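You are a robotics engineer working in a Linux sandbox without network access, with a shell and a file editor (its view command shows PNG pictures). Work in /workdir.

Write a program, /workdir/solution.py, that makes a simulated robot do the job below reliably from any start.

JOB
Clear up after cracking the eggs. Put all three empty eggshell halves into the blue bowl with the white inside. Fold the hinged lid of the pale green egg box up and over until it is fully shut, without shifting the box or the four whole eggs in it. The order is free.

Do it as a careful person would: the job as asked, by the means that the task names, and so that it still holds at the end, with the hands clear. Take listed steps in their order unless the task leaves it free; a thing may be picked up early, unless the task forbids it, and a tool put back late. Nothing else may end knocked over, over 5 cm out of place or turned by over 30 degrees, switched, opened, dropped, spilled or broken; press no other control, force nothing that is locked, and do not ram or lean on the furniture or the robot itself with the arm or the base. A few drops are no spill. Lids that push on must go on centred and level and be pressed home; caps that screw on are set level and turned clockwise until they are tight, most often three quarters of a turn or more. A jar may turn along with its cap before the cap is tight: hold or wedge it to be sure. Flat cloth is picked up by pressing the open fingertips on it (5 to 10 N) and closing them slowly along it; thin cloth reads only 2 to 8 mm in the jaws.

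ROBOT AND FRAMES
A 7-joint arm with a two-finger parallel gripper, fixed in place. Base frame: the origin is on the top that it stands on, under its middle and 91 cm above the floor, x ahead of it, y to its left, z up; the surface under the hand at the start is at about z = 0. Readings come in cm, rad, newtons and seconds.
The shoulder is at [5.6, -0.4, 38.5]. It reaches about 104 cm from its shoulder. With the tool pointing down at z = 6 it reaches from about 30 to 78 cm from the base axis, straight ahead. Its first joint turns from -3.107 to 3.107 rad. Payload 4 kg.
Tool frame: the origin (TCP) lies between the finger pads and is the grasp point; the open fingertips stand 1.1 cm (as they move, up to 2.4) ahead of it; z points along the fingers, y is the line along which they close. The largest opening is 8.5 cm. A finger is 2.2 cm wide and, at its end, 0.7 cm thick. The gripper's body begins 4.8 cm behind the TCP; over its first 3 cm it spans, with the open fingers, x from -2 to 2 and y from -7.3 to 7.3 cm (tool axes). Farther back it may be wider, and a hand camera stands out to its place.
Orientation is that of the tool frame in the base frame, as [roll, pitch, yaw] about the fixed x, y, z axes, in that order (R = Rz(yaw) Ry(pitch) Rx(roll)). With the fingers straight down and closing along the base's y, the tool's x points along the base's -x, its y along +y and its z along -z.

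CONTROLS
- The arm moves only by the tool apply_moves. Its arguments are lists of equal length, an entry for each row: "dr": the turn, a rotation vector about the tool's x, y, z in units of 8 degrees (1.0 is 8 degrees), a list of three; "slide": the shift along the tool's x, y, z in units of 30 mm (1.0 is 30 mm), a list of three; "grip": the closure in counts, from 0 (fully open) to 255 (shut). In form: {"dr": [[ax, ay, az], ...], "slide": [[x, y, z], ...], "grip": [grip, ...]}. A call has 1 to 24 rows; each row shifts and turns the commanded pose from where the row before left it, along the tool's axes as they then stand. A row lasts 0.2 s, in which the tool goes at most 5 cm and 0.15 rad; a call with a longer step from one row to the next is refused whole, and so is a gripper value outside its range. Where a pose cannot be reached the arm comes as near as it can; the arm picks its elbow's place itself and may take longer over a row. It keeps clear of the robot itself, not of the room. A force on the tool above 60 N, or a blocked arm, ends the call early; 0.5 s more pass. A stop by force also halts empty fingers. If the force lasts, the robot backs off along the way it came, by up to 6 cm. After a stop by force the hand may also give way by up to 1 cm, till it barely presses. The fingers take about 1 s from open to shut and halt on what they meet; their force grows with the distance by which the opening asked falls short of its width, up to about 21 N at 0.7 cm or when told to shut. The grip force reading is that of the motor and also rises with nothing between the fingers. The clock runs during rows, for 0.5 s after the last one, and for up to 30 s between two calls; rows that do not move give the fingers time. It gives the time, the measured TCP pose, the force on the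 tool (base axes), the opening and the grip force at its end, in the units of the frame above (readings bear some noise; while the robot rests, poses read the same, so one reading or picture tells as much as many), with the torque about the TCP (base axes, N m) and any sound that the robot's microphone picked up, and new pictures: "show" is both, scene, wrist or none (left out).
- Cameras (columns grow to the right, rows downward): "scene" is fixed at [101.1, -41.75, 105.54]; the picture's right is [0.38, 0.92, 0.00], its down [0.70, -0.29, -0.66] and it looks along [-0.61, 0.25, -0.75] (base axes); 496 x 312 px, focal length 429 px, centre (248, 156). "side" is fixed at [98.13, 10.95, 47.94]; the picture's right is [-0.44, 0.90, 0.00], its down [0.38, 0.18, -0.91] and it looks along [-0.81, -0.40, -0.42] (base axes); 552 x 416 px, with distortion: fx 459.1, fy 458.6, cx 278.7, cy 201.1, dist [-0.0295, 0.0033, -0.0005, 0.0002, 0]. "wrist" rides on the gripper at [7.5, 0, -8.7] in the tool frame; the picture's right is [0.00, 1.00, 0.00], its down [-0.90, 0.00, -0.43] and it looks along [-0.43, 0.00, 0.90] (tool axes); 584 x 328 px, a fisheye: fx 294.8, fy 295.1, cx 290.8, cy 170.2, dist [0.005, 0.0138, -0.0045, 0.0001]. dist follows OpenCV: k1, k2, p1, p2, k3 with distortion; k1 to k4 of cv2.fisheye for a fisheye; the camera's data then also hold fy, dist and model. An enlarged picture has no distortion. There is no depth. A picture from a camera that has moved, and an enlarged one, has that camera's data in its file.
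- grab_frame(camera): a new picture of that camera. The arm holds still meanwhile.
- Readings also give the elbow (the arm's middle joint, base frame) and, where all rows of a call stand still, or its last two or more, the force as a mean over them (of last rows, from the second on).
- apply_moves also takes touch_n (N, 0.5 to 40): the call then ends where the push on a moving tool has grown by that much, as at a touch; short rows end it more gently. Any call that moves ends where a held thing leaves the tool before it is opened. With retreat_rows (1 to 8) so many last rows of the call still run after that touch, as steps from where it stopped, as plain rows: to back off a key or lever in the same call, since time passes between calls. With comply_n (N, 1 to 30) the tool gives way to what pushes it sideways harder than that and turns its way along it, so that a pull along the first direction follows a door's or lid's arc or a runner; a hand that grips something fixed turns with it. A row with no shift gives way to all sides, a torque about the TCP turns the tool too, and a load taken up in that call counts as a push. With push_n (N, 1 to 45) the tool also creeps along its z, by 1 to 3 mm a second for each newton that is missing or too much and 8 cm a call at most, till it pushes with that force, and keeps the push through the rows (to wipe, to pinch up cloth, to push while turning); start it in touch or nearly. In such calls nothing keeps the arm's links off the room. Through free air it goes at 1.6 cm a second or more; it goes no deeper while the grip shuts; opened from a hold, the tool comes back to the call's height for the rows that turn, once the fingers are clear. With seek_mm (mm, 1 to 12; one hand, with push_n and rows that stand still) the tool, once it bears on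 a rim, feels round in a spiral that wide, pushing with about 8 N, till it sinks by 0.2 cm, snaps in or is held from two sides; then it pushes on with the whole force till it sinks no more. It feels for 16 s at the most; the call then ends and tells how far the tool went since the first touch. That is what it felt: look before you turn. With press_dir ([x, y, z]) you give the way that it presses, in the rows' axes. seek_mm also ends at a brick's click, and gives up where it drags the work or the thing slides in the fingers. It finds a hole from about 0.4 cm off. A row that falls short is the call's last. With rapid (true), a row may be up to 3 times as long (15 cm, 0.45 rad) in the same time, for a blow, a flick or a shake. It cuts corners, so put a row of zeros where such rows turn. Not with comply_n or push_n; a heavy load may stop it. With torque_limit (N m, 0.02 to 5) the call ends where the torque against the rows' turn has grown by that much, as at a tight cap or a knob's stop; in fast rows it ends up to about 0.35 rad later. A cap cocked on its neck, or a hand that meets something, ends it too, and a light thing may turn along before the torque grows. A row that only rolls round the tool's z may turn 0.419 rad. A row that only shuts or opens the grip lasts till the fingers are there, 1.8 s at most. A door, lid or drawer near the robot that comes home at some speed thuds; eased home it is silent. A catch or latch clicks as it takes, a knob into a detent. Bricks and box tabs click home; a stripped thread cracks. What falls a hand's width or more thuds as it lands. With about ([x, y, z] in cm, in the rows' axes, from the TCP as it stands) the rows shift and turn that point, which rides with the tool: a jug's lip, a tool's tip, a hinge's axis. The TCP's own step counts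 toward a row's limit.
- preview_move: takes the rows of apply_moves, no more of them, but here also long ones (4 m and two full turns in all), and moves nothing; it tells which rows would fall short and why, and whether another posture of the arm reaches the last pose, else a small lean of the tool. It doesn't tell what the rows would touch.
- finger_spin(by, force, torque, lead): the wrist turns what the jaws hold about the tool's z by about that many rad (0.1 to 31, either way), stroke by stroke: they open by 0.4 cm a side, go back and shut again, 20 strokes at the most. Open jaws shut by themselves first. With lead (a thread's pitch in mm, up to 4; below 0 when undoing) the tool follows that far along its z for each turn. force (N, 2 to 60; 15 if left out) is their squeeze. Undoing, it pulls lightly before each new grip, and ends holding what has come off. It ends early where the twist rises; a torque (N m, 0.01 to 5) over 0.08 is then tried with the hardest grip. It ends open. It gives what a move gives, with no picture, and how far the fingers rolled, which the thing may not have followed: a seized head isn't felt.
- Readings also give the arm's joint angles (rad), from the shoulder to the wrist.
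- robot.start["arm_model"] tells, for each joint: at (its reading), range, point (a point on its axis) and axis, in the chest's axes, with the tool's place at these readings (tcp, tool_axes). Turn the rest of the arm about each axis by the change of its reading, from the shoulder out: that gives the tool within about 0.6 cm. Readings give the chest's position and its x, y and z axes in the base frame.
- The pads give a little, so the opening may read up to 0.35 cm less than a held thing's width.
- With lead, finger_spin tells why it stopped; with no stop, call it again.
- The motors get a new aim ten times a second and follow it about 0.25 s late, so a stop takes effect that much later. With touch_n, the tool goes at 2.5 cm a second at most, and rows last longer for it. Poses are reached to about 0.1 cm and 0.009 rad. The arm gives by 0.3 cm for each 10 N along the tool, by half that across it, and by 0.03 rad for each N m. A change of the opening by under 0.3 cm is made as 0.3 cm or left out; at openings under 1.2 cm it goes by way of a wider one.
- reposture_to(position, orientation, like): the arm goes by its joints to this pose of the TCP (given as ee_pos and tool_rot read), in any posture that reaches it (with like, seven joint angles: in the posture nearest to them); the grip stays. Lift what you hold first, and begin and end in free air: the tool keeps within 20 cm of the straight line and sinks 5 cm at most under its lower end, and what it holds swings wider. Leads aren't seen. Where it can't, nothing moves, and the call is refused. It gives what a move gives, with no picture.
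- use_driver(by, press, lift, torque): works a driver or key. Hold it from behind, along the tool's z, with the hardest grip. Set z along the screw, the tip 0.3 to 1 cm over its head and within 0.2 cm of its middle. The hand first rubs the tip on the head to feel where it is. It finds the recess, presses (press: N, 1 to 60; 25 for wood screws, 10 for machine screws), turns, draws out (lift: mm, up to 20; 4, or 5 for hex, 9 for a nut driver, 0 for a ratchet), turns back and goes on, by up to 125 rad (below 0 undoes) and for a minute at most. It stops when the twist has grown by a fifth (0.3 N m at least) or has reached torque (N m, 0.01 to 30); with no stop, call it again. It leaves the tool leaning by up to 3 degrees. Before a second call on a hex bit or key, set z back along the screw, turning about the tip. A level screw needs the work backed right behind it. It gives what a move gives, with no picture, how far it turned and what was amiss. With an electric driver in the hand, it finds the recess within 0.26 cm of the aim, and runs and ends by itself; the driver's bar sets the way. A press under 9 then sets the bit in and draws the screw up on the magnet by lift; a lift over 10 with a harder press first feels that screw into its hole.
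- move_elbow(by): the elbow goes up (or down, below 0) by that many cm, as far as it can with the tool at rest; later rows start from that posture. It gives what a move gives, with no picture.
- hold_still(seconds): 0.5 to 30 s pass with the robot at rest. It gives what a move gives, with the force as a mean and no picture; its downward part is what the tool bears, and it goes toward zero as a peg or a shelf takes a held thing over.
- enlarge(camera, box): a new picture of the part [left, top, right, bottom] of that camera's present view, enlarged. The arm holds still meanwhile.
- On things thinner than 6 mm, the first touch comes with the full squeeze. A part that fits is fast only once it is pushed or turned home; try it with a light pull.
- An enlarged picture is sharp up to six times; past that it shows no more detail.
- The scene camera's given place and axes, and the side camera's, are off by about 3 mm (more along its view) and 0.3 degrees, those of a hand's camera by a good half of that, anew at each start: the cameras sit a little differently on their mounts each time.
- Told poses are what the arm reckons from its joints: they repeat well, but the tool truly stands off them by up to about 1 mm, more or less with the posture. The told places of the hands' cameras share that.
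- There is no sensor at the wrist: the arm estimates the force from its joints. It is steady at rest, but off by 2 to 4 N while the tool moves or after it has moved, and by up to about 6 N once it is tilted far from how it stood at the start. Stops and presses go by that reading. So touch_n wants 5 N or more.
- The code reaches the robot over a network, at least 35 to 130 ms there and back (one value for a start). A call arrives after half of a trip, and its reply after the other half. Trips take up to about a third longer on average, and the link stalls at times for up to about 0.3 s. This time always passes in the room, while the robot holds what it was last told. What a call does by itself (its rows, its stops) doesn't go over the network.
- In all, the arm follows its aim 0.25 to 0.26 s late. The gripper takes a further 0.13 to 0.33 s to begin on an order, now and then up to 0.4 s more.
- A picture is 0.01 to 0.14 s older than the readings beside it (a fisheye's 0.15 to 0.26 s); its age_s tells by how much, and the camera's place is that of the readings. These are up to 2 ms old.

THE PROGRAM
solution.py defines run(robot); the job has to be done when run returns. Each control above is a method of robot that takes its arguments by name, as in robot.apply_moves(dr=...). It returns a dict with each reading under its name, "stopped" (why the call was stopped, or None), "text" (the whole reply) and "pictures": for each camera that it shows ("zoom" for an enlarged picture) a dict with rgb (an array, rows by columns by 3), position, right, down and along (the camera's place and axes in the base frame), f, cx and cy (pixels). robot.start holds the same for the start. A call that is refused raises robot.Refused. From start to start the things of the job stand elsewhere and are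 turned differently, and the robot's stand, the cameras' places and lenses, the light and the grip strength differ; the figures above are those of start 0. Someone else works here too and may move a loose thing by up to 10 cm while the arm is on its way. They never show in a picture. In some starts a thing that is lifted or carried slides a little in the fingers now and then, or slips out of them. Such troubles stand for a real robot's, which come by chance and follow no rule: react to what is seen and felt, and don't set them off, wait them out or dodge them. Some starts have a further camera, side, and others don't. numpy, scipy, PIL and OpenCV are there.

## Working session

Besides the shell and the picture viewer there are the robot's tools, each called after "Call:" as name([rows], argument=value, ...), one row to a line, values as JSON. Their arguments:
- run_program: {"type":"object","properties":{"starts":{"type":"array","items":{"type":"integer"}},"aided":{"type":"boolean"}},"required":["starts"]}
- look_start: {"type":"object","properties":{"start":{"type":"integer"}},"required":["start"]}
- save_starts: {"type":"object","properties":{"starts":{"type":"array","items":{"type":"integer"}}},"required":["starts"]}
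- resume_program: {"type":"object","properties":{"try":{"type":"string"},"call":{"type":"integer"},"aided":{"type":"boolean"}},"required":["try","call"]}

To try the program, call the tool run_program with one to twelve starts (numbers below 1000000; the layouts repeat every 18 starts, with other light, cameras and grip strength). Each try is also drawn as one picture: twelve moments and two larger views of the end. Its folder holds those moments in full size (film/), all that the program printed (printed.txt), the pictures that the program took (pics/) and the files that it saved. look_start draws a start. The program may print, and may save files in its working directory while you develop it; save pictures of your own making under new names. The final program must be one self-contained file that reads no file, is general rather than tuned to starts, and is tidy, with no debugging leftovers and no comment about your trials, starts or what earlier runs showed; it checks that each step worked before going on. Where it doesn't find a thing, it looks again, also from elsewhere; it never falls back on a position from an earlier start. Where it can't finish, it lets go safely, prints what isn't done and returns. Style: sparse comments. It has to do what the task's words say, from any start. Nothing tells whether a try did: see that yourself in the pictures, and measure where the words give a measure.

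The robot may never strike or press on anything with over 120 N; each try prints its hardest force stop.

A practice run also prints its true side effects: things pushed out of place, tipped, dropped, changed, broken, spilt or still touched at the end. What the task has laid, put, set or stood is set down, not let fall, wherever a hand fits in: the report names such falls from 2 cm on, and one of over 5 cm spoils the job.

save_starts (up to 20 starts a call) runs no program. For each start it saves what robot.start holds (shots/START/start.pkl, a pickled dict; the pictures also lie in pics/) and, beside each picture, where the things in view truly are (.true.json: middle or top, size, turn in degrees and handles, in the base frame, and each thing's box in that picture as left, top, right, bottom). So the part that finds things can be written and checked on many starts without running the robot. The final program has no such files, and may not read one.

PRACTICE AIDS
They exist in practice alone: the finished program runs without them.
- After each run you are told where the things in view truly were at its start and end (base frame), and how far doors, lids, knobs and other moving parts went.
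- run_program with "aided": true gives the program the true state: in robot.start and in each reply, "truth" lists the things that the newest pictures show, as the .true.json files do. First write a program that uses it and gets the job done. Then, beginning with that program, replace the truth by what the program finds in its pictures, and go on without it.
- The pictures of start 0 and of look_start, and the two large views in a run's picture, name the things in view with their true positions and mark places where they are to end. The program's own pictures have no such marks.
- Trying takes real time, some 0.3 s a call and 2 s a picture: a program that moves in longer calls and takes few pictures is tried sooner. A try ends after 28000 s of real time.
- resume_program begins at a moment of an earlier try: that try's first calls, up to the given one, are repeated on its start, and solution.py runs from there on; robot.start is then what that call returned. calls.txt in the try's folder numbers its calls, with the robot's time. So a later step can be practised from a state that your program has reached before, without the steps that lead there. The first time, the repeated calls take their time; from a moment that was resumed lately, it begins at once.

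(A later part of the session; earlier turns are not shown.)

```bash
cd /workdir; cat dev/s1_vision.py
```

```text
"""Shuts the egg box and puts three eggshell halves into the blue bowl. Lengths in cm, angles in degrees."""
from collections import namedtuple
from functools import cached_property
from itertools import product

import cv2
import numpy as np
from scipy.optimize import minimize
from scipy.spatial.transform import Rotation

UP = np.array([0.0, 0.0, 1.0])
AXES = ("right", "down", "along")

SHELLS, SHELL_R, SHELL_H = 3, 2.0, 2.5
BOWL_R, BOWL_H, BOWL_FLOOR = 7.4, 6.7, 0.8
BOWL_WALL = np.array([[0, 0.65], [3.3, 0.65], [5.25, 2.5], [6.6, 4.5], [7.3, 6.6]])
BOX_DEPTH, BOX_HALF, HINGE_Z, LID_H, LID_TAPER, LID_OPEN = 10.4, 7.65, 3.5, 3.4, 0.9, 150.0
CUP_R, CUPS = 2.3, np.array(list(product((2.75, 7.75), (-5.05, 0, 5.05), (-0.1,))))

Box = namedtuple("Box", "x y yaw lid")  # middle of the hinge, heading of the front, angle of the lid


def heading(angle):
    a = np.radians(angle)
    return np.stack([np.cos(a), np.sin(a), 0 * a], -1)


def span(half, step):
    n = round(half / step)
    return np.arange(-n, n + 1) * step


def lattice(centre, half, step, z):
    x, y = np.meshgrid(centre[0] + span(half, step), centre[1] + span(half, step))
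    return np.stack([x, y, np.full_like(x, z)], -1).astype(np.float32)


def apart(a, b):
    return np.linalg.norm(np.asarray(a)[..., :2] - np.asarray(b)[..., :2], axis=-1)


def circle(radius):
    return radius * heading(np.arange(0, 360, 7.5))


def box_frame(box, lid):
    """Origin and axes (rows: away from the hinge, along it, up) of the tray, or of the lid at an angle."""
    front, c, s = heading(box.yaw), np.cos(np.radians(lid)), np.sin(np.radians(lid))
    return np.array([box.x, box.y, HINGE_Z]), np.array([c * front + s * UP, np.cross(UP, front), c * UP - s * front])


def from_box(box, points, lid=0.0):
    origin, axes = box_frame(box, lid)
    return origin + np.asarray(points) @ axes


def to_box(box, points, lid=0.0):
    origin, axes = box_frame(box, lid)
    return (points - origin) @ axes.T


def lid_outline(height):
    """The lid's rounded outline at a height over its rim."""
    around = circle(1.0) @ Rotation.from_euler("z", 3, degrees=True).as_matrix()
    half = np.array([BOX_DEPTH / 2, BOX_HALF, 0]) - LID_TAPER * height / LID_H
    return half * around / ((around ** 8).sum(-1, keepdims=True)) ** (1 / 8) + [BOX_DEPTH / 2, 0, height]


# ---- Seeing. A view is a list of pictures from one place, the finest last.

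def project(picture, points):
    d = np.float32(points) - np.float32(picture["position"])
    x, y, z = (d @ np.float32(picture[axis]) for axis in AXES)
    if picture.get("model") == "fisheye":
        r = np.hypot(x, y) + 1e-6
        t = np.arctan2(r, z)
        scale = t * np.polyval(np.float32([*picture["dist"][::-1], 1]), t * t) / r
    else:
        scale = 1 / np.maximum(z, 1e-3)
    return np.stack([picture["f"] * x * scale + picture["cx"],
                     picture.get("fy", picture["f"]) * y * scale + picture["cy"]], -1).astype(np.float32)


def sample(view, points, step):
    """Log colours at a sheet of points that lie a step apart, and which of them are in view."""
    colour, seen = np.zeros(points.shape, np.float32), np.zeros(points.shape[:2], bool)
    for picture in view:
        pixels = project(picture, points) - 0.5
        height, width = picture["rgb"].shape[:2]
        inside = cv2.inRange(pixels, (2, 2), (width - 3, height - 3)) > 0
        if inside.any():
            blur = max(0.6, 0.35 * step * picture["f"] / (picture["position"][2] - points[0, 0, 2]))
            image = cv2.GaussianBlur(np.log(picture["rgb"].astype(np.float32) + 8), (0, 0), float(blur))
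            colour[inside] = cv2.remap(image, pixels, None, cv2.INTER_LINEAR)[inside]
            seen |= inside
    return colour, seen


def tint(colour):
    """Redness and yellowness, whatever the brightness."""
    return colour[..., :2] - colour[..., 1:]


def smooth(image, sigma):
    return cv2.GaussianBlur(image, (0, 0), sigma)


class Flat:
    """A view laid on a level plane."""

    def __init__(self, view, centre, half, step, z):
        points = lattice(centre, half, step, z)
        self.eye, self.corner, self.step, self.z = np.float32(view[0]["position"]), points[0, 0, :2], step, z
        self.colour, self.seen = sample(view, points, step)

    @cached_property
    def edges(self):
        """Edges as vectors of twice their angle, about one long wherever there is contrast."""
        dx, dy = (cv2.Sobel(self.colour, -1, i, 1 - i) / 8 for i in (1, 0))
        edges = np.stack([(dx * dx - dy * dy).mean(-1), (2 * dx * dy).mean(-1)], -1)
        edges /= np.linalg.norm(edges, axis=-1, keepdims=True) + 0.025 ** 2
        return smooth(edges * cv2.erode(self.seen.astype(np.uint8), np.ones((3, 3)))[..., None], 0.6)

    def pixels(self, points):
        stretch = (self.eye[2] - self.z) / (self.eye[2] - points[..., 2:])
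        return np.float32((self.eye[:2] + (points[..., :2] - self.eye[:2]) * stretch - self.corner) / self.step)

    def read(self, image, points):
        pixels = self.pixels(points).reshape(-1, points.shape[-2], 2)
        values = cv2.remap(np.asarray(image, np.float32), pixels, None, cv2.INTER_LINEAR)
        return values.reshape(points.shape[:-1] + image.shape[2:])

    def grain(self):
        grey = self.colour.mean(-1)
        return np.clip(smooth(grey, 1) - smooth(grey, 3.5), -0.04, 0.04) * self.seen

    def tints(self, points):
        return tint(self.read(self.colour, points))

    def follows(self, curves):
        """How well the edges follow closed curves, 1 at best."""
        pixels = self.pixels(curves)
        dx, dy = np.moveaxis(np.roll(pixels, 1, -2) - np.roll(pixels, -1, -2), -1, 0)
        edges = self.read(self.edges, curves)
        return ((edges[..., 0] * (dy * dy - dx * dx) - edges[..., 1] * 2 * dx * dy) / (dx * dx + dy * dy + 1e-6)).mean(-1)

    def rings(self, radius):
        """The same for a circle about every point of the plane."""
        x, y = np.meshgrid(*[span(radius + 2 * self.step, self.step)] * 2)
        band, angle = np.exp(-2 * ((np.hypot(x, y) - radius) / self.step) ** 2), 2 * np.arctan2(y, x)
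        return sum(cv2.filter2D(self.edges[..., i], -1, np.float32(band * wave(angle) / band.sum()),
                                borderType=cv2.BORDER_CONSTANT) for i, wave in enumerate((np.cos, np.sin)))


def best_views(scores, count=3):
    return np.sort(scores, 0)[-count:].mean(0)


def climb(score, guess, reach, count):
    """The arguments within reach of a guess that score highest, by ever finer grids."""
    offsets = np.array(list(product(*[np.linspace(-r, r, count if r else 1) for r in reach])))
    for shrink in (1, 0.4, 0.15):
        trials = guess + shrink * offsets
        guess = trials[np.argmax(score(trials))]
    return guess


def mount_offset(view, error):
    """The shift and turn of a camera that sits off by an error: along its three axes, then about them."""
    axes = np.array([view[0][axis] for axis in AXES])
    return np.float32(error[:3] @ axes), np.float32(Rotation.from_rotvec(np.radians(error[3:]) @ axes).as_matrix())


def remounted(view, error):
    shift, turn = mount_offset(view, error)
    return [dict(picture, position=picture["position"] + shift, **{axis: turn @ picture[axis] for axis in AXES})
            for picture in view]


def mount_error(views, centre):
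    """The error of the camera's mount that makes the counter's grain match from view to view."""
    flats, points = [Flat(view, centre, 41, 0.12, 0.0) for view in views], lattice(centre, 40, 0.3, 0)
    grains = [flat.grain() for flat in flats]

    def match(error):
        offsets = [mount_offset(view, error) for view in views]
        seen = np.array([flat.read(grain, flat.eye + (points - flat.eye - shift) @ turn)
                         for flat, grain, (shift, turn) in zip(flats, grains, offsets)])
        return float((seen[1:] * seen[:-1]).sum() + (seen[2:] * seen[:-2]).sum())

    guess = climb(lambda trials: [match(trial) for trial in trials], np.zeros(6), (0.75, 0.75, 0, 0, 0, 0), 5)
    start = dict(initial_simplex=guess + 0.3 * np.eye(7, 6), xatol=0.01, fatol=np.inf)
    return minimize(lambda error: -match(error), guess, method="Nelder-Mead", options=start).x


Ring = namedtuple("Ring", "middle score flats")


def ring_votes(views, radius, heights, centre, half, slack):
    """A lattice, and at each height over it how well the best views show a level circle."""
    step, votes = 0.1 if radius < 4 else 0.15, []
    points = lattice(centre, half, 2 * step, 0)
    for view in views:
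        flat = Flat(view, centre, half + radius + 1, step, np.mean(heights))
        image = cv2.dilate(flat.rings(radius), np.ones((slack, slack)))
        votes.append([flat.read(image, points + np.float32(z * UP)) for z in heights])
    return points, np.array([best_views(level) for level in zip(*votes)])


def find_rings(views, radius, heights, centre, half, count):
    """The best level circles that the views agree on, each with the flats that show it best."""
    points, votes = ring_votes(views, radius, heights, centre, half, 3)
    levels, scores = votes.argmax(0), votes.max(0)
    for _ in range(count):
        peak = np.unravel_index(scores.argmax(), scores.shape)
        guess = points[peak] + heights[levels[peak]] * UP
        scores[apart(points, guess) < 3] = -1
        near = [Flat(view, guess, radius + 1.5, 0.07, guess[2]) for view in views]
        middle = climb(lambda trials: sum(flat.follows(trials[:, None] + circle(radius)) for flat in near),
                       guess, (0.45, 0.45, 1.0 * (len(heights) > 1)), 9)
        fits = [flat.follows(middle + circle(radius)) for flat in near]
        yield Ring(middle, best_views(fits), [near[i] for i in np.argsort(fits)[-3:]])


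def ring_tints(ring, radii):
    """Tints about a ring's middle: views by radii by angles."""
    return np.array([flat.tints(ring.middle + np.array([circle(r) for r in radii])) for flat in ring.flats])


def middle_tint(tints):
    return np.median(np.reshape(tints, (-1, 2)), 0)


class Counter:
    """Where the counter is bare, which is where its grain matches between views, and its tint there."""
    STEP = 0.2

    def __init__(self, views, centre, half):
        flats = [Flat(view, centre, half, self.STEP, 0.0) for view in views]
        self.points, self.bare, tints = lattice(centre, half, self.STEP, 0), np.zeros(flats[0].seen.shape, np.uint8), []
        for pair in zip(flats, flats[1:]):
            way = (pair[1].eye - pair[0].eye)[1::-1] / apart(pair[1].eye, pair[0].eye)
            a, b = (np.clip(np.dstack(np.gradient(smooth(f.colour.mean(-1), 0.8))) @ way, -0.04, 0.04) for f in pair)
            match = 2 * smooth(a * b, 3) / (smooth(a * a + b * b, 3) + 0.006 ** 2)
            match = cv2.morphologyEx(np.uint8((match > 0.6) & pair[0].seen & pair[1].seen), cv2.MORPH_OPEN, np.ones((9, 9)))
            self.bare |= match
            tints.append(tint(pair[0].colour[match > 0]))
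        self.tint = middle_tint(np.vstack(tints))


def box_curves(box):
    lid = [from_box(box, lid_outline(0), box.lid)]
    if box.lid > 90:
        return np.array(3 * lid + [from_box(box, cup + circle(CUP_R)) for cup in CUPS])
    return np.array(lid + [from_box(box, lid_outline(LID_H), box.lid)])


def fit_box(views, box):
    """The box near a guess, and how well it fits."""
    flats = [Flat(view, (box.x, box.y), 17, 0.12, HINGE_Z) for view in views]

    def fits(trials):
        curves = np.array([box_curves(Box(*trial, box.lid)) for trial in trials])
        return best_views([flat.follows(curves).mean(-1) for flat in flats])

    pose = climb(fits, np.array(box[:3]), (0.6, 0.6, 4), 7)
    return Box(*pose, box.lid), fits([pose])[0]


def find_open_box(views, centre, half):
    """By the pattern of its six cups; the lid tells its back from its front."""
    points, (votes,) = ring_votes(views, CUP_R, [HINGE_Z], centre, half, 5)
    step, offsets, guesses = apart(points[0, 0], points[0, 1]), CUPS - CUPS.mean(0), []
    for yaw in range(0, 180, 3):
        shifts = np.round(from_box(Box(0, 0, yaw, 0), offsets) / step).astype(int)
        total = sum(np.roll(votes, (-dy, -dx), (0, 1)) for dx, dy, _ in shifts)
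        guesses.append((total.max(), yaw, points.reshape(-1, 3)[total.argmax()]))
    _, yaw, middle = max(guesses, key=lambda guess: guess[0])
    boxes = [Box(*(middle - CUPS[:, 0].mean() * heading(front))[:2], front, LID_OPEN) for front in (yaw, yaw - 180)]
    return max((fit_box(views, box) for box in boxes), key=lambda fit: fit[1])


def lid_gap(views, box):
    """The slope at which the print on a nearly shut lid looks the same in the nearest views, and how alike it looks."""
    top, middle = lattice((0, 0), 6.0, 0.08, 0)[:, 28:-28], from_box(box, (BOX_DEPTH / 2, 0, LID_H))
    nearest = sorted(views, key=lambda view: apart(view[0]["position"], middle))[:3]
    flats = [Flat(view, middle, 10, 0.08, middle[2]) for view in nearest]
    prints = [smooth(flat.colour, 0.8) - smooth(flat.colour, 3) for flat in flats]

    def match(slope, lift):
        points = from_box(box, top, slope) - from_box(box, (0, 0, 0)) + middle + lift * UP
        grain = np.array([flat.read(image, points).ravel() for flat, image in zip(flats, prints)])
        grain /= np.linalg.norm(grain, axis=1, keepdims=True) + 1e-6
        return (grain[1:] @ grain[0]).mean()

    slope, lift = climb(lambda trials: [match(*trial) for trial in trials], np.array([6, 0.6]), (12, 1.5), 13)
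    return slope, match(slope, lift)


def find_bowl(views, centre, half, counter_tint):
    """The middle of the rim of the bowl that is blue outside and white inside, or None."""
    for ring in find_rings(views, BOWL_R, [BOWL_H], centre, half, 3):
        inside = middle_tint(ring_tints(ring, (5, 6))) - counter_tint
        rim = (ring_tints(ring, np.arange(7.1, 7.9, 0.1)) - counter_tint).sum(-1).min(1)
        if ring.score > 0.35 and inside[1] < -0.1 and np.percentile(rim, 20) < -0.4:
            return ring.middle
    return None


def find_shells(views, heights, centre, half, count, counter_tint):
    """Rings that may be shells, the surest first. Inside, a shell has about the counter's tint; outside it is brown."""
    rings, shells = [], []
    for ring in find_rings(views, SHELL_R, heights, centre, half, count):
        redness, yellowness = middle_tint(ring_tints(ring, (0.5, 1.0, 1.4))) - counter_tint
        if ring.score > 0.33 and ring.middle[2] < 6.2 and -0.08 < redness < 0.3 and -0.15 < yellowness < 0.5:
            redness, yellowness = np.moveaxis(ring_tints(ring, np.arange(0.2, 2.7, 0.1)) - counter_tint, -1, 0)
            brown = ((redness > 0.07) & (0.17 < yellowness) & (yellowness < 0.7)).mean((1, 2)).max()
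            rings.append(ring._replace(score=ring.score + 0.5 * min(brown, 0.4)))
    for ring in sorted(rings, key=lambda ring: -ring.score):
        if all(apart(ring.middle, other.middle) > 3.3 for other in shells):
            shells.append(ring)
    return shells


def level(flats, images, middle, radii, reach):
    """The height near a point's at which a band around it looks the same in all views."""
    band = np.float32([middle + radius * heading(np.arange(0, 360, 1.5)) for radius in radii])

    def match(lift):
        seen = np.array([flat.read(image, band + np.float32(lift * UP)).ravel() for flat, image in zip(flats, images)])
        seen -= seen.mean(1, keepdims=True)
        return np.linalg.norm((seen / (np.linalg.norm(seen, axis=1, keepdims=True) + 1e-6)).sum(0))

    return middle[2] + climb(lambda trials: [match(lift) for lift, in trials], np.zeros(1), (reach,), 21)[0]


def rim_height(views, rim):
    """How high a shell's broken edge stands over the counter."""
    near, ground = ([Flat(view, rim, *plane) for view in views] for plane in ((3.5, 0.04, rim[2]), (7, 0.07, 0.0)))
    disc = cv2.getStructuringElement(cv2.MORPH_ELLIPSE, (7, 7))
    lines = [cv2.morphologyEx(smooth(flat.colour.mean(-1), 0.6), cv2.MORPH_BLACKHAT, disc) for flat in near]
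    top = level(near, [smooth(np.minimum(line, 0.12), 3) for line in lines], rim, np.arange(1.6, 2.4, 0.04), 0.6)
    return top - level(ground, [flat.grain() for flat in ground], rim * [1, 1, 0], np.arange(3, 6, 0.1), 1.2)
```

```bash
cd /workdir; cat dev/s2_plan.py
```

```text
# ---- Planning. A pose is the place of the grasp point and the tool's axes as columns.

SHOULDER, UPPER_ARM, FOREARM, HAND = np.array([6.0, 0.0, 38.5]), 42.08, 31.43, 30.95
CAMERA = np.array([7.5, 0.0, -8.7])
SAFE_Z, HOVER = 21.0, 9.0
GRASP_OPENING, RELEASE_OPENING = 6.2, 4.8

Pose = namedtuple("Pose", "place axes")
Shell = namedtuple("Shell", "middle height")
Scene = namedtuple("Scene", "counter box bowl loose binned")


def attitude(azimuth, spin=0.0, lean=0.0, sway=0.0):
    """Fingers down and the camera outward, then spun; lean swings the fingertips outward, sway to the left."""
    return Rotation.from_euler("ZYX", [azimuth, -lean, sway], degrees=True).as_matrix() @ \
        Rotation.from_euler("ZX", [spin, 180], degrees=True).as_matrix()


def bearing(point):
    return np.degrees(np.arctan2(point[1] - SHOULDER[1], point[0] - SHOULDER[0]))


def drawn_back(pose, distance):
    return Pose(pose.place - distance * pose.axes[:, 2], pose.axes)


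def above(pose):
    """Where the way down to a pose begins."""
    x, y, z = drawn_back(pose, HOVER).place
    return Pose(np.array([x, y, max(z, SAFE_Z)]), pose.axes)


def way_down(pose):
    return [above(pose)] + [drawn_back(pose, distance) for distance in (HOVER, 6.0, 3.5, 1.5, 0.0)]


def lookout(azimuth, target=None, twist=0.0):
    """A pose high over everything, with the camera looking down; the fingers stay out of its sight of a target."""
    eye = SHOULDER * [1, 1, 0] + 38 * heading(azimuth) + 49 * UP
    inward = 0 if target is None else np.degrees(np.arctan2((eye - target) @ heading(azimuth), eye[2]))
    axes = attitude(azimuth + twist, lean=np.clip(23 - inward, -8, 18))
    return Pose(eye - axes @ CAMERA, axes)


def posture(pose):
    """Joint angles for a pose with the elbow upright, or None if it is out of reach."""
    wrist = drawn_back(pose, HAND).place - SHOULDER
    reach, q1 = np.linalg.norm(wrist), np.arctan2(wrist[1], wrist[0])
    if not (24.8 < reach < 71 and abs(q1) < 2.9):
        return None
    q2 = np.arccos(wrist[2] / reach) - np.arccos((UPPER_ARM ** 2 + reach ** 2 - FOREARM ** 2) / (2 * UPPER_ARM * reach))
    q4 = np.arccos((reach ** 2 - UPPER_ARM ** 2 - FOREARM ** 2) / (2 * UPPER_ARM * FOREARM))
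    hand, wrists = Rotation.from_euler("ZY", [q1, q2 + q4]).as_matrix().T @ pose.axes * [-1, -1, 1], []
    for sign in (1, -1):
        q5 = -np.arctan2(sign * hand[1, 2], sign * hand[0, 2])
        rest = Rotation.from_euler("z", q5).as_matrix() @ hand
        q6, q7 = np.arctan2(rest[0, 2], rest[2, 2]), -np.arctan2(rest[1, 0], rest[1, 1])
        if abs(q5) < 2.5 and abs(q6) < 1.9 and abs(q7) < 2.7:
            wrists.append((abs(q5), [q1, q2, 0.0, q4, q5, q6, q7]))
    return min(wrists)[1] if wrists else None


def fingertip(opening):
    return np.interp(opening, [0, 4, 5.8, 8.5], [2.4, 2.2, 1.9, 1.1])


def hand_balls(opening):
    """The hand as balls in the tool's frame: rows of x, y, z and radius, the pads first."""
    h, tip = opening / 2, fingertip(opening)
    knuckle = (0.6, h + 2.4, tip - 4.9)
    mirrored = [((0.7, h + 0.35, tip - 0.4), (0.7, h + 0.35, tip - 0.4), 0.45),
                ((0.5, h + 0.6, tip - 1.1), (0.5, h + 0.6, tip - 3.8), 0.65),
                ((0.6, h + 0.9, tip - 4.2), knuckle, 0.85),
                (knuckle, (0.6, 5.7 + 0.3 * min(2, h), -6.4 - 0.55 * h), 0.85),
                ((1.1, h + 0.5, tip - 4.3), (1.1, 1.2, -8), 0.85),
                ((0, 0, -6.8), (0, 2.4, -8.6), 2.0)]
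    rods = [(np.multiply(a, (x, y, 1)), np.multiply(b, (x, y, 1)), r) for a, b, r in mirrored for x in (1, -1) for y in (1, -1)]
    rods += [((0, 0, -12.5), (0, 0, -24), 3.9), ((0, 0, -26), (0, 0, -31), 5.0), ((8.1, 0, -10), (4, 0, -12), 2.1),
             ((-4.4, 0, -9.6), (-4.4, 0, -11), 1.8), ((6, -3.4, -15.4), (6, 3.4, -15.4), 1.5)]
    return np.array([[*p, r] for a, b, r in rods for p in np.linspace(a, b, 1 + round(np.linalg.norm(np.subtract(a, b)) / r))])


def outside(excess):
    """Distance from a block, given how far a point lies beyond each pair of its faces."""
    excess = np.stack(excess, -1)
    return np.linalg.norm(np.maximum(excess, 0), axis=-1) + np.minimum(excess.max(-1), 0)


def from_base(points):
    x, y, z = np.moveaxis(points, -1, 0)
    return np.min([outside([abs(x - 1.9) - 9.4, abs(y - 4) - 17, abs(z - 8.25) - 1.75]), outside([np.hypot(x, y) - 11, z - 4]),
                   outside([apart(points, SHOULDER) - 5, z - 45]), apart(points, (-4.5, 17.5)) - 2.7], 0)


def from_bowl(points, bowl):
    section = np.stack([apart(points, bowl), points[..., 2]], -1)[..., None, :] - BOWL_WALL[:-1]
    run = np.diff(BOWL_WALL, axis=0)
    along = np.clip((section * run).sum(-1) / (run * run).sum(-1), 0, 1)
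    return np.linalg.norm(section - along[..., None] * run, axis=-1).min(-1) - 0.15


def from_tray(points, box):
    u, v, n = np.moveaxis(to_box(box, points), -1, 0)
    return outside([abs(u - BOX_DEPTH / 2) - BOX_DEPTH / 2, abs(v) - BOX_HALF, n - 2.4])


def from_lid(points, box):
    u, v, n = np.moveaxis(to_box(box, points, box.lid), -1, 0)
    taper = LID_TAPER * np.clip(n / LID_H, 0, 1)
    return outside([abs(u - BOX_DEPTH / 2) - BOX_DEPTH / 2 + taper, abs(v) - BOX_HALF + taper, abs(n - LID_H / 2) - LID_H / 2])


class Room:
    """How near the hand comes to the things that are known, and how far it reaches over ground that is not bare."""

    def __init__(self, scene, shells, box):
        self.shells, self.bowl, self.box = shells, scene.bowl, box
        points = scene.counter.points
        known = (scene.counter.bare > 0) | (from_base(points + 8 * UP) < 0) | (from_base(points) < 0)
        for shell in scene.loose:
            known |= apart(points, shell) < 3.5
        if scene.bowl is not None:
            known |= apart(points, scene.bowl) < BOWL_R + 0.5
        if scene.box is not None:
            known |= np.minimum(from_tray(points, scene.box), from_lid(points + 6 * UP, scene.box)) < 1.5
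        inward, outward = (cv2.distanceTransform(np.uint8(mask), cv2.DIST_L2, 5) for mask in (known, ~known))
        self.free, self.corner = (inward - outward) * Counter.STEP, points[0, 0, :2]

    def judge(self, poses, balls):
        """The least clearance over the poses, and a cost for going near anything unknown."""
        points, radii = np.array([pose.place + balls[:, :3] @ pose.axes.T for pose in poses]), balls[:, 3]
        distances = [from_base(points)]
        distances += [np.linalg.norm(points - (shell - 0.7 * UP), axis=-1) - SHELL_R - 0.1 for shell in self.shells]
        if self.bowl is not None:
            distances.append(from_bowl(points, self.bowl))
        if self.box is not None:
            distances += [from_tray(points, self.box), from_lid(points, self.box)]
        cells = np.clip((points[..., :2] - self.corner) / Counter.STEP, 0, len(self.free) - 1).astype(int)
        intrusion, low = np.clip(radii + 1 - self.free[cells[..., 1], cells[..., 0]], 0, 4), points[..., 2] - radii
        return (np.min(distances, 0) - radii).min(), (intrusion * (low < 3.5)).max() + 0.4 * (intrusion * (low < 19)).max()


def best_pose(room, options, opening, least, plenty):
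    """Of poses with a cost each, the one that is best to go down to; None if none has the least clearance."""
    balls, best, best_cost = hand_balls(opening), None, np.inf
    for pose, cost in sorted(options, key=lambda option: option[1]):
        if cost >= best_cost:
            break
        way = way_down(pose)
        if all(posture(step) for step in way):
            clearance, risk = room.judge(way, balls)
            cost += risk + 4 * max(0, plenty - clearance) ** 1.5
            if clearance > least and cost < best_cost:
                best, best_cost = pose, cost
    return best


def grasp_pose(shell, axes):
    return Pose(np.array([*shell[:2], max(shell[2], 2.2) - 0.5]) - 0.9 * axes[:, 2], axes)


def awkwardness(axes, spin, lean, sway):
    slope = np.degrees(np.arcsin(axes[2, 1]))
    return (spin / 150) ** 2 + (lean / 22) ** 2 + (sway / 10) ** 2 + (slope / 9) ** 2


def plan_grasp(scene, shell, failed):
    """A grasp with room for the hand that closes along another line than the failed ones; None after five of those."""
    options = []
    for angles in product(range(-135, 136, 15), range(-36, 31, 6), range(-24, 25, 8)):
        axes = attitude(bearing(shell), *angles)
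        likeness = sum((pose.axes[:, 1] @ axes[:, 1]) ** 4 for pose in failed)
        if abs(axes[2, 1]) < 0.25 and len(failed) < 5:
            options.append((grasp_pose(shell, axes), awkwardness(axes, *angles) + 1.5 * likeness))
    room = Room(scene, [other for other in scene.loose if apart(other, shell) > 1], scene.box)
    return best_pose(room, options, GRASP_OPENING, -0.2, 1.5)


def plan_set_down(scene):
    """A pose that lays the shell on the bowl's floor beside the others and leaves room for the rest."""
    angles = np.arange(-180, 180, 15)
    spots = scene.bowl * [1, 1, 0] + 2.35 * heading(bearing(scene.bowl) + angles) + (BOWL_FLOOR + SHELL_R) * UP
    gaps = np.min([apart(spots, shell) for shell in scene.binned] + [np.full(len(spots), 4.0)], 0)
    options = []
    for angle, spot, gap in zip(angles, spots, gaps):
        next_gap = np.minimum(gaps, apart(spots, spot)).max() if len(scene.binned) < SHELLS - 1 else 4.0
        for (spin, overhang), lean in product(((angle % 360 - 180, 0), (angle, 3)), range(-24, 1, 4)):
            axes = attitude(bearing(scene.bowl), spin, lean)
            cost = 6 * (4 - gap) + 2 * (4 - next_gap) + overhang + awkwardness(axes, spin, lean, 0)
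            options.append((Pose(spot - axes[:, 2], axes), cost))
    return best_pose(Room(scene, scene.binned, scene.box), options, RELEASE_OPENING, -3.0, 0.2)


def lid_path(box, side):
    """Poses of the shut fingers that go in under one end of the lid and follow it over."""
    axes, poses = attitude(box.yaw, -90 * side, sway=-46 * side), []
    for angle in range(155, 0, -10):
        tip = (8.1, side * min(6.2, angle / 14), 5.4)
        poses.append(drawn_back(Pose(from_box(box, tip, angle), axes), fingertip(0)))
    return poses


def plan_lid(scene):
    """The end of the lid (1 left, -1 right) with more room for the hand, or None if both are blocked."""
    room, costs = Room(scene, scene.loose, None), {}
    for side in (1, -1):
        path = lid_path(scene.box, side)
        way = way_down(path[0]) + path
        clearance, risk = room.judge(way, hand_balls(0))
        if clearance > 0.2 and all(posture(step) for step in way):
            costs[side] = risk + max(0, 1.5 - clearance)
    return min(costs, key=costs.get, default=None)
```

```bash
cd /workdir; cat dev/s3_job.py
```

```text
# ---- Moving

class Stuck(Exception):
    """A move did not go as planned."""


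class Arm:
    def __init__(self, robot):
        self.robot, self.grip, self.mount = robot, 0, np.zeros(6)
        self.note(robot.start)

    def note(self, reply):
        self.reply = reply
        self.pose = Pose(np.array(reply["ee_pos"], float), Rotation.from_euler("xyz", reply["tool_rot"]).as_matrix())
        return reply["stopped"]

    def follow(self, poses, step=4.0, **options):
        """Goes through the poses on straight lines; returns why it was stopped, if it was."""
        (place, axes), turns, slides = self.pose, [], []
        for pose in poses:
            turn = Rotation.from_matrix(axes.T @ pose.axes).as_rotvec()
            rows = int(max(1, np.ceil(np.linalg.norm(pose.place - place) / step), np.ceil(np.linalg.norm(turn) / 0.13)))
            for _ in range(rows):
                turns.append((np.degrees(turn) / rows / 8).tolist())
                slides.append((axes.T @ (pose.place - place) / rows / 3).tolist())
                axes = axes @ Rotation.from_rotvec(turn / rows).as_matrix()
            place = pose.place
        for i in range(0, len(turns), 24):
            rows = dict(dr=turns[i:i + 24], slide=slides[i:i + 24], grip=[self.grip] * len(turns[i:i + 24]))
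            if self.note(self.robot.apply_moves(**rows, **options)):
                break
        return self.reply["stopped"]

    def distance(self, pose):
        return np.linalg.norm(pose.place - self.pose.place)

    def go(self, *poses, **options):
        stopped = self.follow(poses, **options)
        if stopped and "left the tool" in stopped:
            stopped = self.follow(poses[-1:], **options)
        if self.distance(poses[-1]) > 1.0:
            raise Stuck(stopped or "the arm fell short")

    def swing(self, pose):
        """Goes through free air, and ends with the elbow upright."""
        try:
            self.note(self.robot.reposture_to(position=pose.place.tolist(), like=posture(pose),
                                              orientation=Rotation.from_matrix(pose.axes).as_euler("xyz").tolist()))
        except self.robot.Refused:
            self.follow([pose])
        if self.distance(pose) > 1.0:
            raise Stuck(self.reply["stopped"] or "the arm fell short")

    def shifted(self, shift):
        return Pose(self.pose.place + shift, self.pose.axes)

    def feel(self, goal, near, force=6, step=0.4):
        """Goes toward a goal until it is near it or meets something twice at one place; returns the way left."""
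        last = np.inf
        while self.follow([goal], step=step, touch_n=force) and near < self.distance(goal) < last - 0.4:
            last = self.distance(goal)
            self.follow([self.shifted(0.6 * (self.pose.place - goal.place) / last)])
        return self.distance(goal)

    def set_opening(self, opening):
        self.grip = int(np.interp(opening, [0, 2.5, 4.0, 6.2, 8.5], [255, 180, 135, 70, 0]))
        self.note(self.robot.apply_moves(dr=[[0, 0, 0]], slide=[[0, 0, 0]], grip=[self.grip]))

    def holds(self):
        return self.reply["gripper_force"] > 5 and self.reply["gripper_width"] > 1.5

    def view(self, boxes):
        self.note(self.robot.hold_still(seconds=0.5))
        whole = self.robot.grab_frame(camera="wrist")["pictures"]["wrist"]
        parts = [[int(round(edge)) for edge in box] for box in boxes(whole)]
        return remounted([whole] + [self.robot.enlarge(camera="wrist", box=part)["pictures"]["zoom"] for part in parts], self.mount)

    def wide_view(self):
        def tiles(picture):
            height, width = picture["rgb"].shape[:2]
            side = 0.6 * height
            return [(x, y, x + side, y + side) for x, y in ((width / 2 - side, 0), (width / 2, 0), ((width - side) / 2, height - side))]
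        return self.view(tiles)

    def close_view(self, point, radius):
        def around(picture):
            pixels = np.clip(project(picture, point + circle(radius)), 0, picture["rgb"].shape[1::-1])
            return [(*pixels.min(0), *pixels.max(0))] if np.ptp(pixels, axis=0).min() > 30 else []
        return self.view(around)


# ---- The job

class Job:
    CENTRE, HALF = (24.0, -18.0), 46.0
    SWEEPS = np.arange(-112, 22, 19), np.arange(-141, 50, 19), np.arange(-135, 45, 16)
    SHUT = 5.0

    def __init__(self, robot):
        self.arm, self.troubles = Arm(robot), (Stuck, robot.Refused)
        self.box, self.lid_tries = None, 0
        self.inspected = []  # pairs of a place and the shell there, if any
        self.failed = []     # grasps that came to nothing
        self.laid = []       # where shells were laid, from the bowl's middle
        self.source = None   # where the shell in the fingers came from

    def leave_start(self):
        """Draws the wrist in before rising, as there may be a shelf overhead."""
        place, axes = self.arm.pose
        azimuth, goal = bearing(place), lookout(bearing(place))
        spin = np.degrees(np.arctan2(axes[1, 0], axes[0, 0])) - azimuth
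        self.arm.follow([Pose(place + min(4, goal.place[2] - place[2]) * UP, attitude(azimuth, spin, 28)),
                         Pose(goal.place + 3 * heading(azimuth), attitude(azimuth, spin, 18))])

    def rise(self):
        arm = self.arm
        if arm.pose.place[2] < SAFE_Z - 1:
            arm.go(drawn_back(arm.pose, 5), above(arm.pose))

    def withdraw(self):
        self.rise()
        self.arm.swing(lookout(bearing(self.arm.pose.place)))

    def approach(self, pose, opening):
        self.arm.swing(lookout(bearing(pose.place)))
        self.arm.set_opening(opening)
        self.arm.swing(above(pose))
        self.arm.go(drawn_back(pose, HOVER))

    def tour(self, poses, look):
        """The views from a row of poses, beginning at its nearer end."""
        views = []
        for pose in poses[::1 if self.arm.distance(poses[0]) < self.arm.distance(poses[-1]) else -1]:
            self.arm.swing(pose)
            views.append(look())
        return views

    def survey(self, azimuths):
        arm, area = self.arm, (self.CENTRE, self.HALF)
        self.withdraw()
        if not arm.holds():
            arm.set_opening(8.5)
        twist = 0 if arm.mount.any() else 15
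        views = self.tour([lookout(azimuth, twist=twist * (-1) ** i) for i, azimuth in enumerate(azimuths)], arm.wide_view)
        if twist:
            arm.mount = mount_error(views, self.CENTRE)
            views = [remounted(view, arm.mount) for view in views]
        counter = Counter(views, *area)
        self.track_box(views)
        bowl = find_bowl(views, *area, counter.tint)
        rings = find_shells(views, np.arange(1.4, 6), *area, 30, counter.tint)
        places = [ring.middle for ring in rings if from_base(ring.middle) > 0]
        places = [place for place in places if self.box is None or from_tray(place, self.box) > 0]
        binned = [place for place in places if bowl is not None and apart(place, bowl) < BOWL_R - 1][:SHELLS]
        places = [place for place in places if bowl is None or apart(place, bowl) > BOWL_R - 1]
        count = SHELLS - max(arm.holds(), min(len(binned), len(self.laid)))
        return Scene(counter, self.box, bowl, self.loose_shells(places, count, counter.tint), binned)

    def track_box(self, views):
        box, fit = find_open_box(views, self.CENTRE, self.HALF)
        if fit > 0.55:
            self.box = box
        elif self.box is not None:
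            box, fit = fit_box(views, self.box._replace(lid=0))
            gap, match = lid_gap(views, box)
            if match > 0.5:
                self.box = box._replace(lid=max(0, gap))

    def loose_shells(self, places, count, counter_tint):
        """Those of the places that prove to hold a shell. Shells that stand on the counter come last, the lowest first."""
        shells = []
        for place in places[:count + 3]:
            shell = self.inspect(place, counter_tint) if len(shells) < count else None
            if shell and all(apart(shell.middle, other.middle) > 3 for other in shells):
                shells.append(shell)
        return [shell.middle for shell in sorted(shells, key=lambda shell: shell.height)]

    def inspect(self, place, counter_tint):
        """The shell at a place as close views from five sides show it, or None."""
        for known, shell in self.inspected:
            if apart(known, place) < 0.8:
                return shell
        azimuths = np.clip(bearing(place), -110, 10) + np.arange(-40, 41, 20)
        views = self.tour([lookout(azimuth, place) for azimuth in azimuths], lambda: self.arm.close_view(place, 7))
        rings, shell = find_shells(views, np.arange(1.4, 6), place, 3.5, 3, counter_tint), None
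        if rings and rings[0].score > 0.55:
            rim = rings[0].middle
            shell = Shell(rim, rim_height(views, rim) if rim[2] < 3.8 else 0)
        self.inspected.append((place, shell))
        return shell

    def shut_lid(self, box, side):
        arm = self.arm
        self.approach(lid_path(box, side)[0], 0.2)
        if box.lid == LID_OPEN and fit_box([arm.close_view(from_box(box, (0, 0, 0)), 13)], box)[1] < 0.38:
            raise Stuck("the egg box is not where it was")
        path = lid_path(box, side)
        self.lid_tries += 1
        if arm.feel(path[0], 0.5) > 0.8:
            raise Stuck("no room under the lid")
        self.box = box._replace(lid=90)
        arm.go(*path[1:], step=0.7, touch_n=12)
        left = arm.feel(arm.shifted(-3.0 * UP), 1.6, force=3 + 3 * self.lid_tries, step=0.2)
        if 0.5 < left < 1.6:
            self.box = box._replace(lid=0)
        arm.go(arm.shifted(5 * UP), arm.shifted(22 * UP))

    def pick(self, shell, pose, counter_tint):
        arm = self.arm
        self.inspected = [(place, known) for place, known in self.inspected if apart(place, shell) > 5]
        self.failed.append(pose)
        self.approach(pose, GRASP_OPENING)
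        rings = find_shells([arm.close_view(shell, 5)], [max(shell[2], 1.2)], shell, 1.2, 1, counter_tint)
        if not rings or rings[0].score < 0.4:
            raise Stuck("the shell is not where it was")
        pose = grasp_pose(rings[0].middle, pose.axes)
        arm.go(drawn_back(pose, 6.5))
        if arm.feel(pose, 0.3) > 1.2:
            raise Stuck("the fingers met something beside the shell")
        if arm.reply["stopped"]:
            arm.follow([drawn_back(arm.pose, 0.4)])
        for opening in (3.4, 2.2):
            arm.set_opening(opening)
            if arm.holds():
                break
        self.source = arm.pose
        self.rise()
        self.check_hold()
        self.failed.pop()

    def check_hold(self):
        if not self.arm.holds():
            raise Stuck("the shell is not in the fingers")

    def set_down(self, scene):
        arm, others = self.arm, list(scene.binned)
        unseen = [scene.bowl + offset for offset in self.laid if all(apart(scene.bowl + offset, other) > 2.5 for other in others)]
        others += unseen[:max(0, len(self.laid) - len(others))]
        for last_try in (False, False, True):
            pose = plan_set_down(scene._replace(binned=others))
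            if pose is None:
                raise Stuck("no way into the bowl")
            arm.swing(above(pose))
            self.check_hold()
            bowl = find_bowl([arm.close_view(scene.bowl, 10)], scene.bowl, 3, scene.counter.tint)
            if bowl is None or apart(bowl, scene.bowl) > 1.5:
                raise Stuck("the bowl is not where it was")
            pose = Pose(pose.place + bowl - scene.bowl, pose.axes)
            arm.go(drawn_back(pose, HOVER), drawn_back(pose, 7))
            self.check_hold()
            left, spot = arm.feel(drawn_back(pose, -1), 1.5), drawn_back(pose, -1).place
            if left < 3 or last_try and left < 4.5:
                self.let_go()
                self.laid.append(spot - bowl)
                return
            others.append(spot)
            self.rise()
        raise Stuck("no room in the bowl")

    def let_go(self):
        self.arm.follow([drawn_back(self.arm.pose, 0.3)])
        self.arm.set_opening(RELEASE_OPENING)

    def put_back(self):
        self.withdraw()
        self.arm.swing(above(self.source))
        self.arm.go(drawn_back(self.source, HOVER), drawn_back(self.source, 6))
        self.arm.feel(drawn_back(self.source, -1), 1.0)
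        self.let_go()

    def advance(self, scene):
        """Does the next thing that can be done, and tells whether there was any."""
        if not self.arm.holds():
            side = scene.box and scene.box.lid > self.SHUT and self.lid_tries < 4 and plan_lid(scene)
            if side:
                self.shut_lid(scene.box, side)
                return True
            for shell in scene.loose if scene.bowl is not None else []:
                pose = plan_grasp(scene, shell, [pose for pose in self.failed if apart(pose.place, shell) < 2.5])
                if pose:
                    self.pick(shell, pose, scene.counter.tint)
                    break
        if scene.bowl is None or not self.arm.holds():
            return False
        self.set_down(scene)
        return True

    def left_to_do(self, scene):
        left = []
        if scene.box is None or scene.box.lid > self.SHUT:
            left.append("the egg box was not found" if scene.box is None else "the egg box is not shut")
        missing = max(len(scene.loose) + self.arm.holds(), SHELLS - max(len(scene.binned), len(self.laid)))
        if missing or scene.bowl is None:
            left.append("the bowl was not found" if scene.bowl is None else f"{missing} of the shells not in the bowl")
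        return left

    def work(self):
        """Looks and acts in turn; returns what is left to do."""
        left, searches = ["nothing could be looked at"], 0
        for _ in range(16):
            try:
                scene = self.survey(self.SWEEPS[searches])
                left = self.left_to_do(scene)
                if left and self.advance(scene):
                    continue
                searches, self.inspected = searches + 1, []
                if not left or searches == len(self.SWEEPS):
                    break
            except self.troubles as trouble:
                print("Looking again:", trouble)
        return left

    def finish(self):
        try:
            if self.arm.holds():
                self.put_back()
            self.withdraw()
        except self.troubles as trouble:
            print("The hand is not clear:", trouble)


def run(robot):
    job = Job(robot)
    job.leave_start()
    left = job.work()
    job.finish()
    print("Not done: " + "; ".join(left) if left else "The shells are in the bowl and the egg box is shut.")
```

```bash
cd /workdir; cat dev/mk.sh; dev/mk.sh final; python -m pyflakes solution.py; wc -l solution.py; cat dev/s9_debug.py; cat dev/e8.py; cat dev/t18.py; cat dev/rl.py; free -m
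```

```text
#!/bin/sh
cd /workdir; cat dev/s1_vision.py dev/s2_plan.py dev/s3_job.py > solution.py
[ "$1" = final ] || cat dev/s9_debug.py $1 >> solution.py
python3 -m pyflakes solution.py 2>/dev/null; python3 -m py_compile solution.py; wc -l solution.py
886 solution.py
886 solution.py


# DEV ONLY
import time as _time, json as _json
np.set_printoptions(precision=2, suppress=True, linewidth=220)
_log = open("log.txt", "w")
def _say(*a):
    print(*a, file=_log, flush=True)
def _short(x):
    if isinstance(x, Ring): return f"R{x.middle}{x.score:.2f}"
    if isinstance(x, Shell): return f"Sh{x.middle}{x.height:.2f}"
    if isinstance(x, Pose): return f"P{x.place}z{x.axes[:,2]}"
    if isinstance(x, Box): return f"B{np.array(x)}"
    if isinstance(x, Scene): return f"S box {_short(x.box)} bowl {x.bowl} loose {_short(x.loose)} binned {_short(x.binned)}"
    if isinstance(x, (list, tuple)): return "[" + " ".join(_short(y) for y in x) + "]"
    if isinstance(x, (float, np.floating)): return f"{x:.2f}"
    return str(x)
def _wrap(f, name):
    def g(*a, **k):
        r = f(*a, **k); _say("  =", name, _short(r)); return r
    return g
for _n in ("mount_error", "fit_box", "lid_gap", "find_bowl", "find_shells", "plan_grasp", "plan_set_down", "plan_lid"):
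    globals()[_n] = _wrap(globals()[_n], _n)
Job.survey = _wrap(Job.survey, "SCENE")
Job.inspect = _wrap(Job.inspect, "inspect")
class _Robot:
    def __init__(s, r): s.r, s.start, s.Refused, s.n, s.known = r, r.start, r.Refused, 0, []
    def __getattr__(s, name):
        def g(**k):
            try: o = getattr(s.r, name)(**k)
            except s.Refused as e:
                _say("REFUSED", name, e); print("REFUSED", name, e); raise
            s.n += 1
            if name in ("grab_frame", "enlarge"):
                if name == "grab_frame": _say(s.n, "PIC")
                if "truth" in o and name == "grab_frame":
                    _say("  T", _json.dumps([{q: t[q] for q in ("name", "centre", "tilt", "yaw", "now", "pivot", "axis", "foot_top_z") if q in t} for t in o["truth"] if t["name"].startswith("egg ")]))
            elif name != "hold_still":
                extra = [l for l in o["text"].split("\n") if not l.startswith(("clock", "ee_pos", "tool_rot", "ft_", "gripper_", "joint a", "elbow", "chest", "joints allow", "mean force"))]
                _say(s.n, name[:5], len(k.get("dr", [])), k.get("touch_n", ""), "t", o["clock"], o["ee_pos"], "F", o["ft_force"], "w", o["gripper_width"], o["gripper_force"], "q", np.array(o["joint angles"]), "|", o["stopped"] or "", [e[:150] for e in extra if e] or "")
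            now = [(t["name"], np.array(t["centre"]), t.get("tilt", t.get("now"))) for t in o.get("truth", []) if t["name"].startswith("egg ")]
            for nm, c, tl in now:
                if not any(a == nm and np.abs(b - c).max() < 0.25 for a, b, _ in s.known): _say("    ~", nm, c, tl)
            s.known = now + [k for k in s.known if not any(k[0] == a and np.abs(k[1] - b).max() < 3 for a, b, _ in now)][:20]
            return o
        return g
_run = run
def run(robot):
    _run(_Robot(robot))


def run(robot):
    rng = np.random.default_rng(int(abs(robot.start["ee_pos"][0]) * 100))
    drops, count = set(rng.choice(4, 2, replace=False).tolist()), [0]
    plain = Job.set_down
    def set_down(self, scene):
        arm = self.arm
        count[0] += 1
        if count[0] - 1 in drops:
            f = rng.uniform(0.0, 0.7)
            goal = above(plan_set_down(scene))
            mid = Pose((1 - f) * arm.pose.place + f * goal.place, arm.pose.axes)
            if apart(mid.place, scene.bowl) > 9 and posture(mid):
                arm.go(mid)
            arm.set_opening(5.5)
            _say("DROP", arm.pose.place)
            arm.set_opening(3.4)
        plain(self, scene)
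    Job.set_down = set_down
    loose = Job.loose_shells
    def loose_shells(self, places, n, t):
        out = loose(self, places, n, t)
        if not self.laid and not count[0] and self.box.lid > 100:
            for p in places[3:5]:
                _say("FALSE", p); self.inspect(p, t)
        return out
    Job.loose_shells = loose_shells
    _run(_Robot(robot))
from rl import *
from multiprocessing import Pool
globals().update(prog())
def job(run):
    S=surveys(run); V=loadv(S[0][0]); e=mount_error(V,(24,-18)); out=run[4:]
    for k in (0,1)[:len(S)]:
        V=[remounted(v,e) for v in loadv(S[k][0])]
        for r,h in ((5.9,14.5),(1.9,17.6)):
            R=list(find_rings(V,r,[h-.5,h+.5] if k==0 else [h],(24,-18),46,2))
            out+=f' | {R[0].middle}{R[0].score:.2f}/{R[1].score:.2f}'
    return out
if __name__=='__main__':
    np.set_printoptions(precision=1)
    for o in Pool(2).map(job,['022_start37','022_start42','022_start43','022_start46','023_start1012','023_start1021','025_start2000','025_start3001','025_start654323','025_start123457']): print(o)
"run loader: looks(run) -> list of (kind, views, truth); kind = SCENE or the finder that used a close view"
import sys,glob,json,re,os; sys.path.insert(0,'/workdir/dev')
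from cam import load
import numpy as np
np.set_printoptions(precision=2,suppress=True,linewidth=200)
def prog(*extra):
    g={}; exec(''.join(open(f'/workdir/dev/{f}.py').read() for f in ('s1_vision','s2_plan','s3_job')+extra),g); return {k:v for k,v in g.items() if not k.startswith('__')}
def allviews(run):
    V=[]
    for f in sorted(glob.glob(f'/workdir/runs/{run}/pics/*.png'),key=lambda f:int(os.path.basename(f).split('_')[0])):
        if os.path.basename(f).startswith('000_'): continue
        if 'wrist' in f: V.append([f])
        elif 'zoom' in f: V[-1].append(f)
    return V
def looks(run):
    V=allviews(run); k=0; cur=[]; th=[]; out=[]
    for l in open(f'/workdir/runs/{run}/log.txt'):
        if l.strip().endswith('PIC'): cur.append(V[k]); k+=1
        elif l.startswith('  T '):
            for t in json.loads(l[4:]):
                if not any(o['name']==t['name'] and np.linalg.norm(np.subtract(o['centre'],t['centre']))<.5 for o in th): th.append(t)
        elif l.startswith('  = ') and cur:
            out.append(('SCENE' if len(cur[0])==4 else l.split()[1],cur,th)); cur=[]; th=[]
    return out
def surveys(run): return [(v,t) for k,v,t in looks(run) if k=='SCENE']
def loadv(vs): return [[load(f) for f in v] for v in vs]
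               total        used        free      shared  buff/cache   available
Mem:            3984         301        3759          13          94        3682
Swap:              0           0           0
python3.13: No module named pyflakes
```

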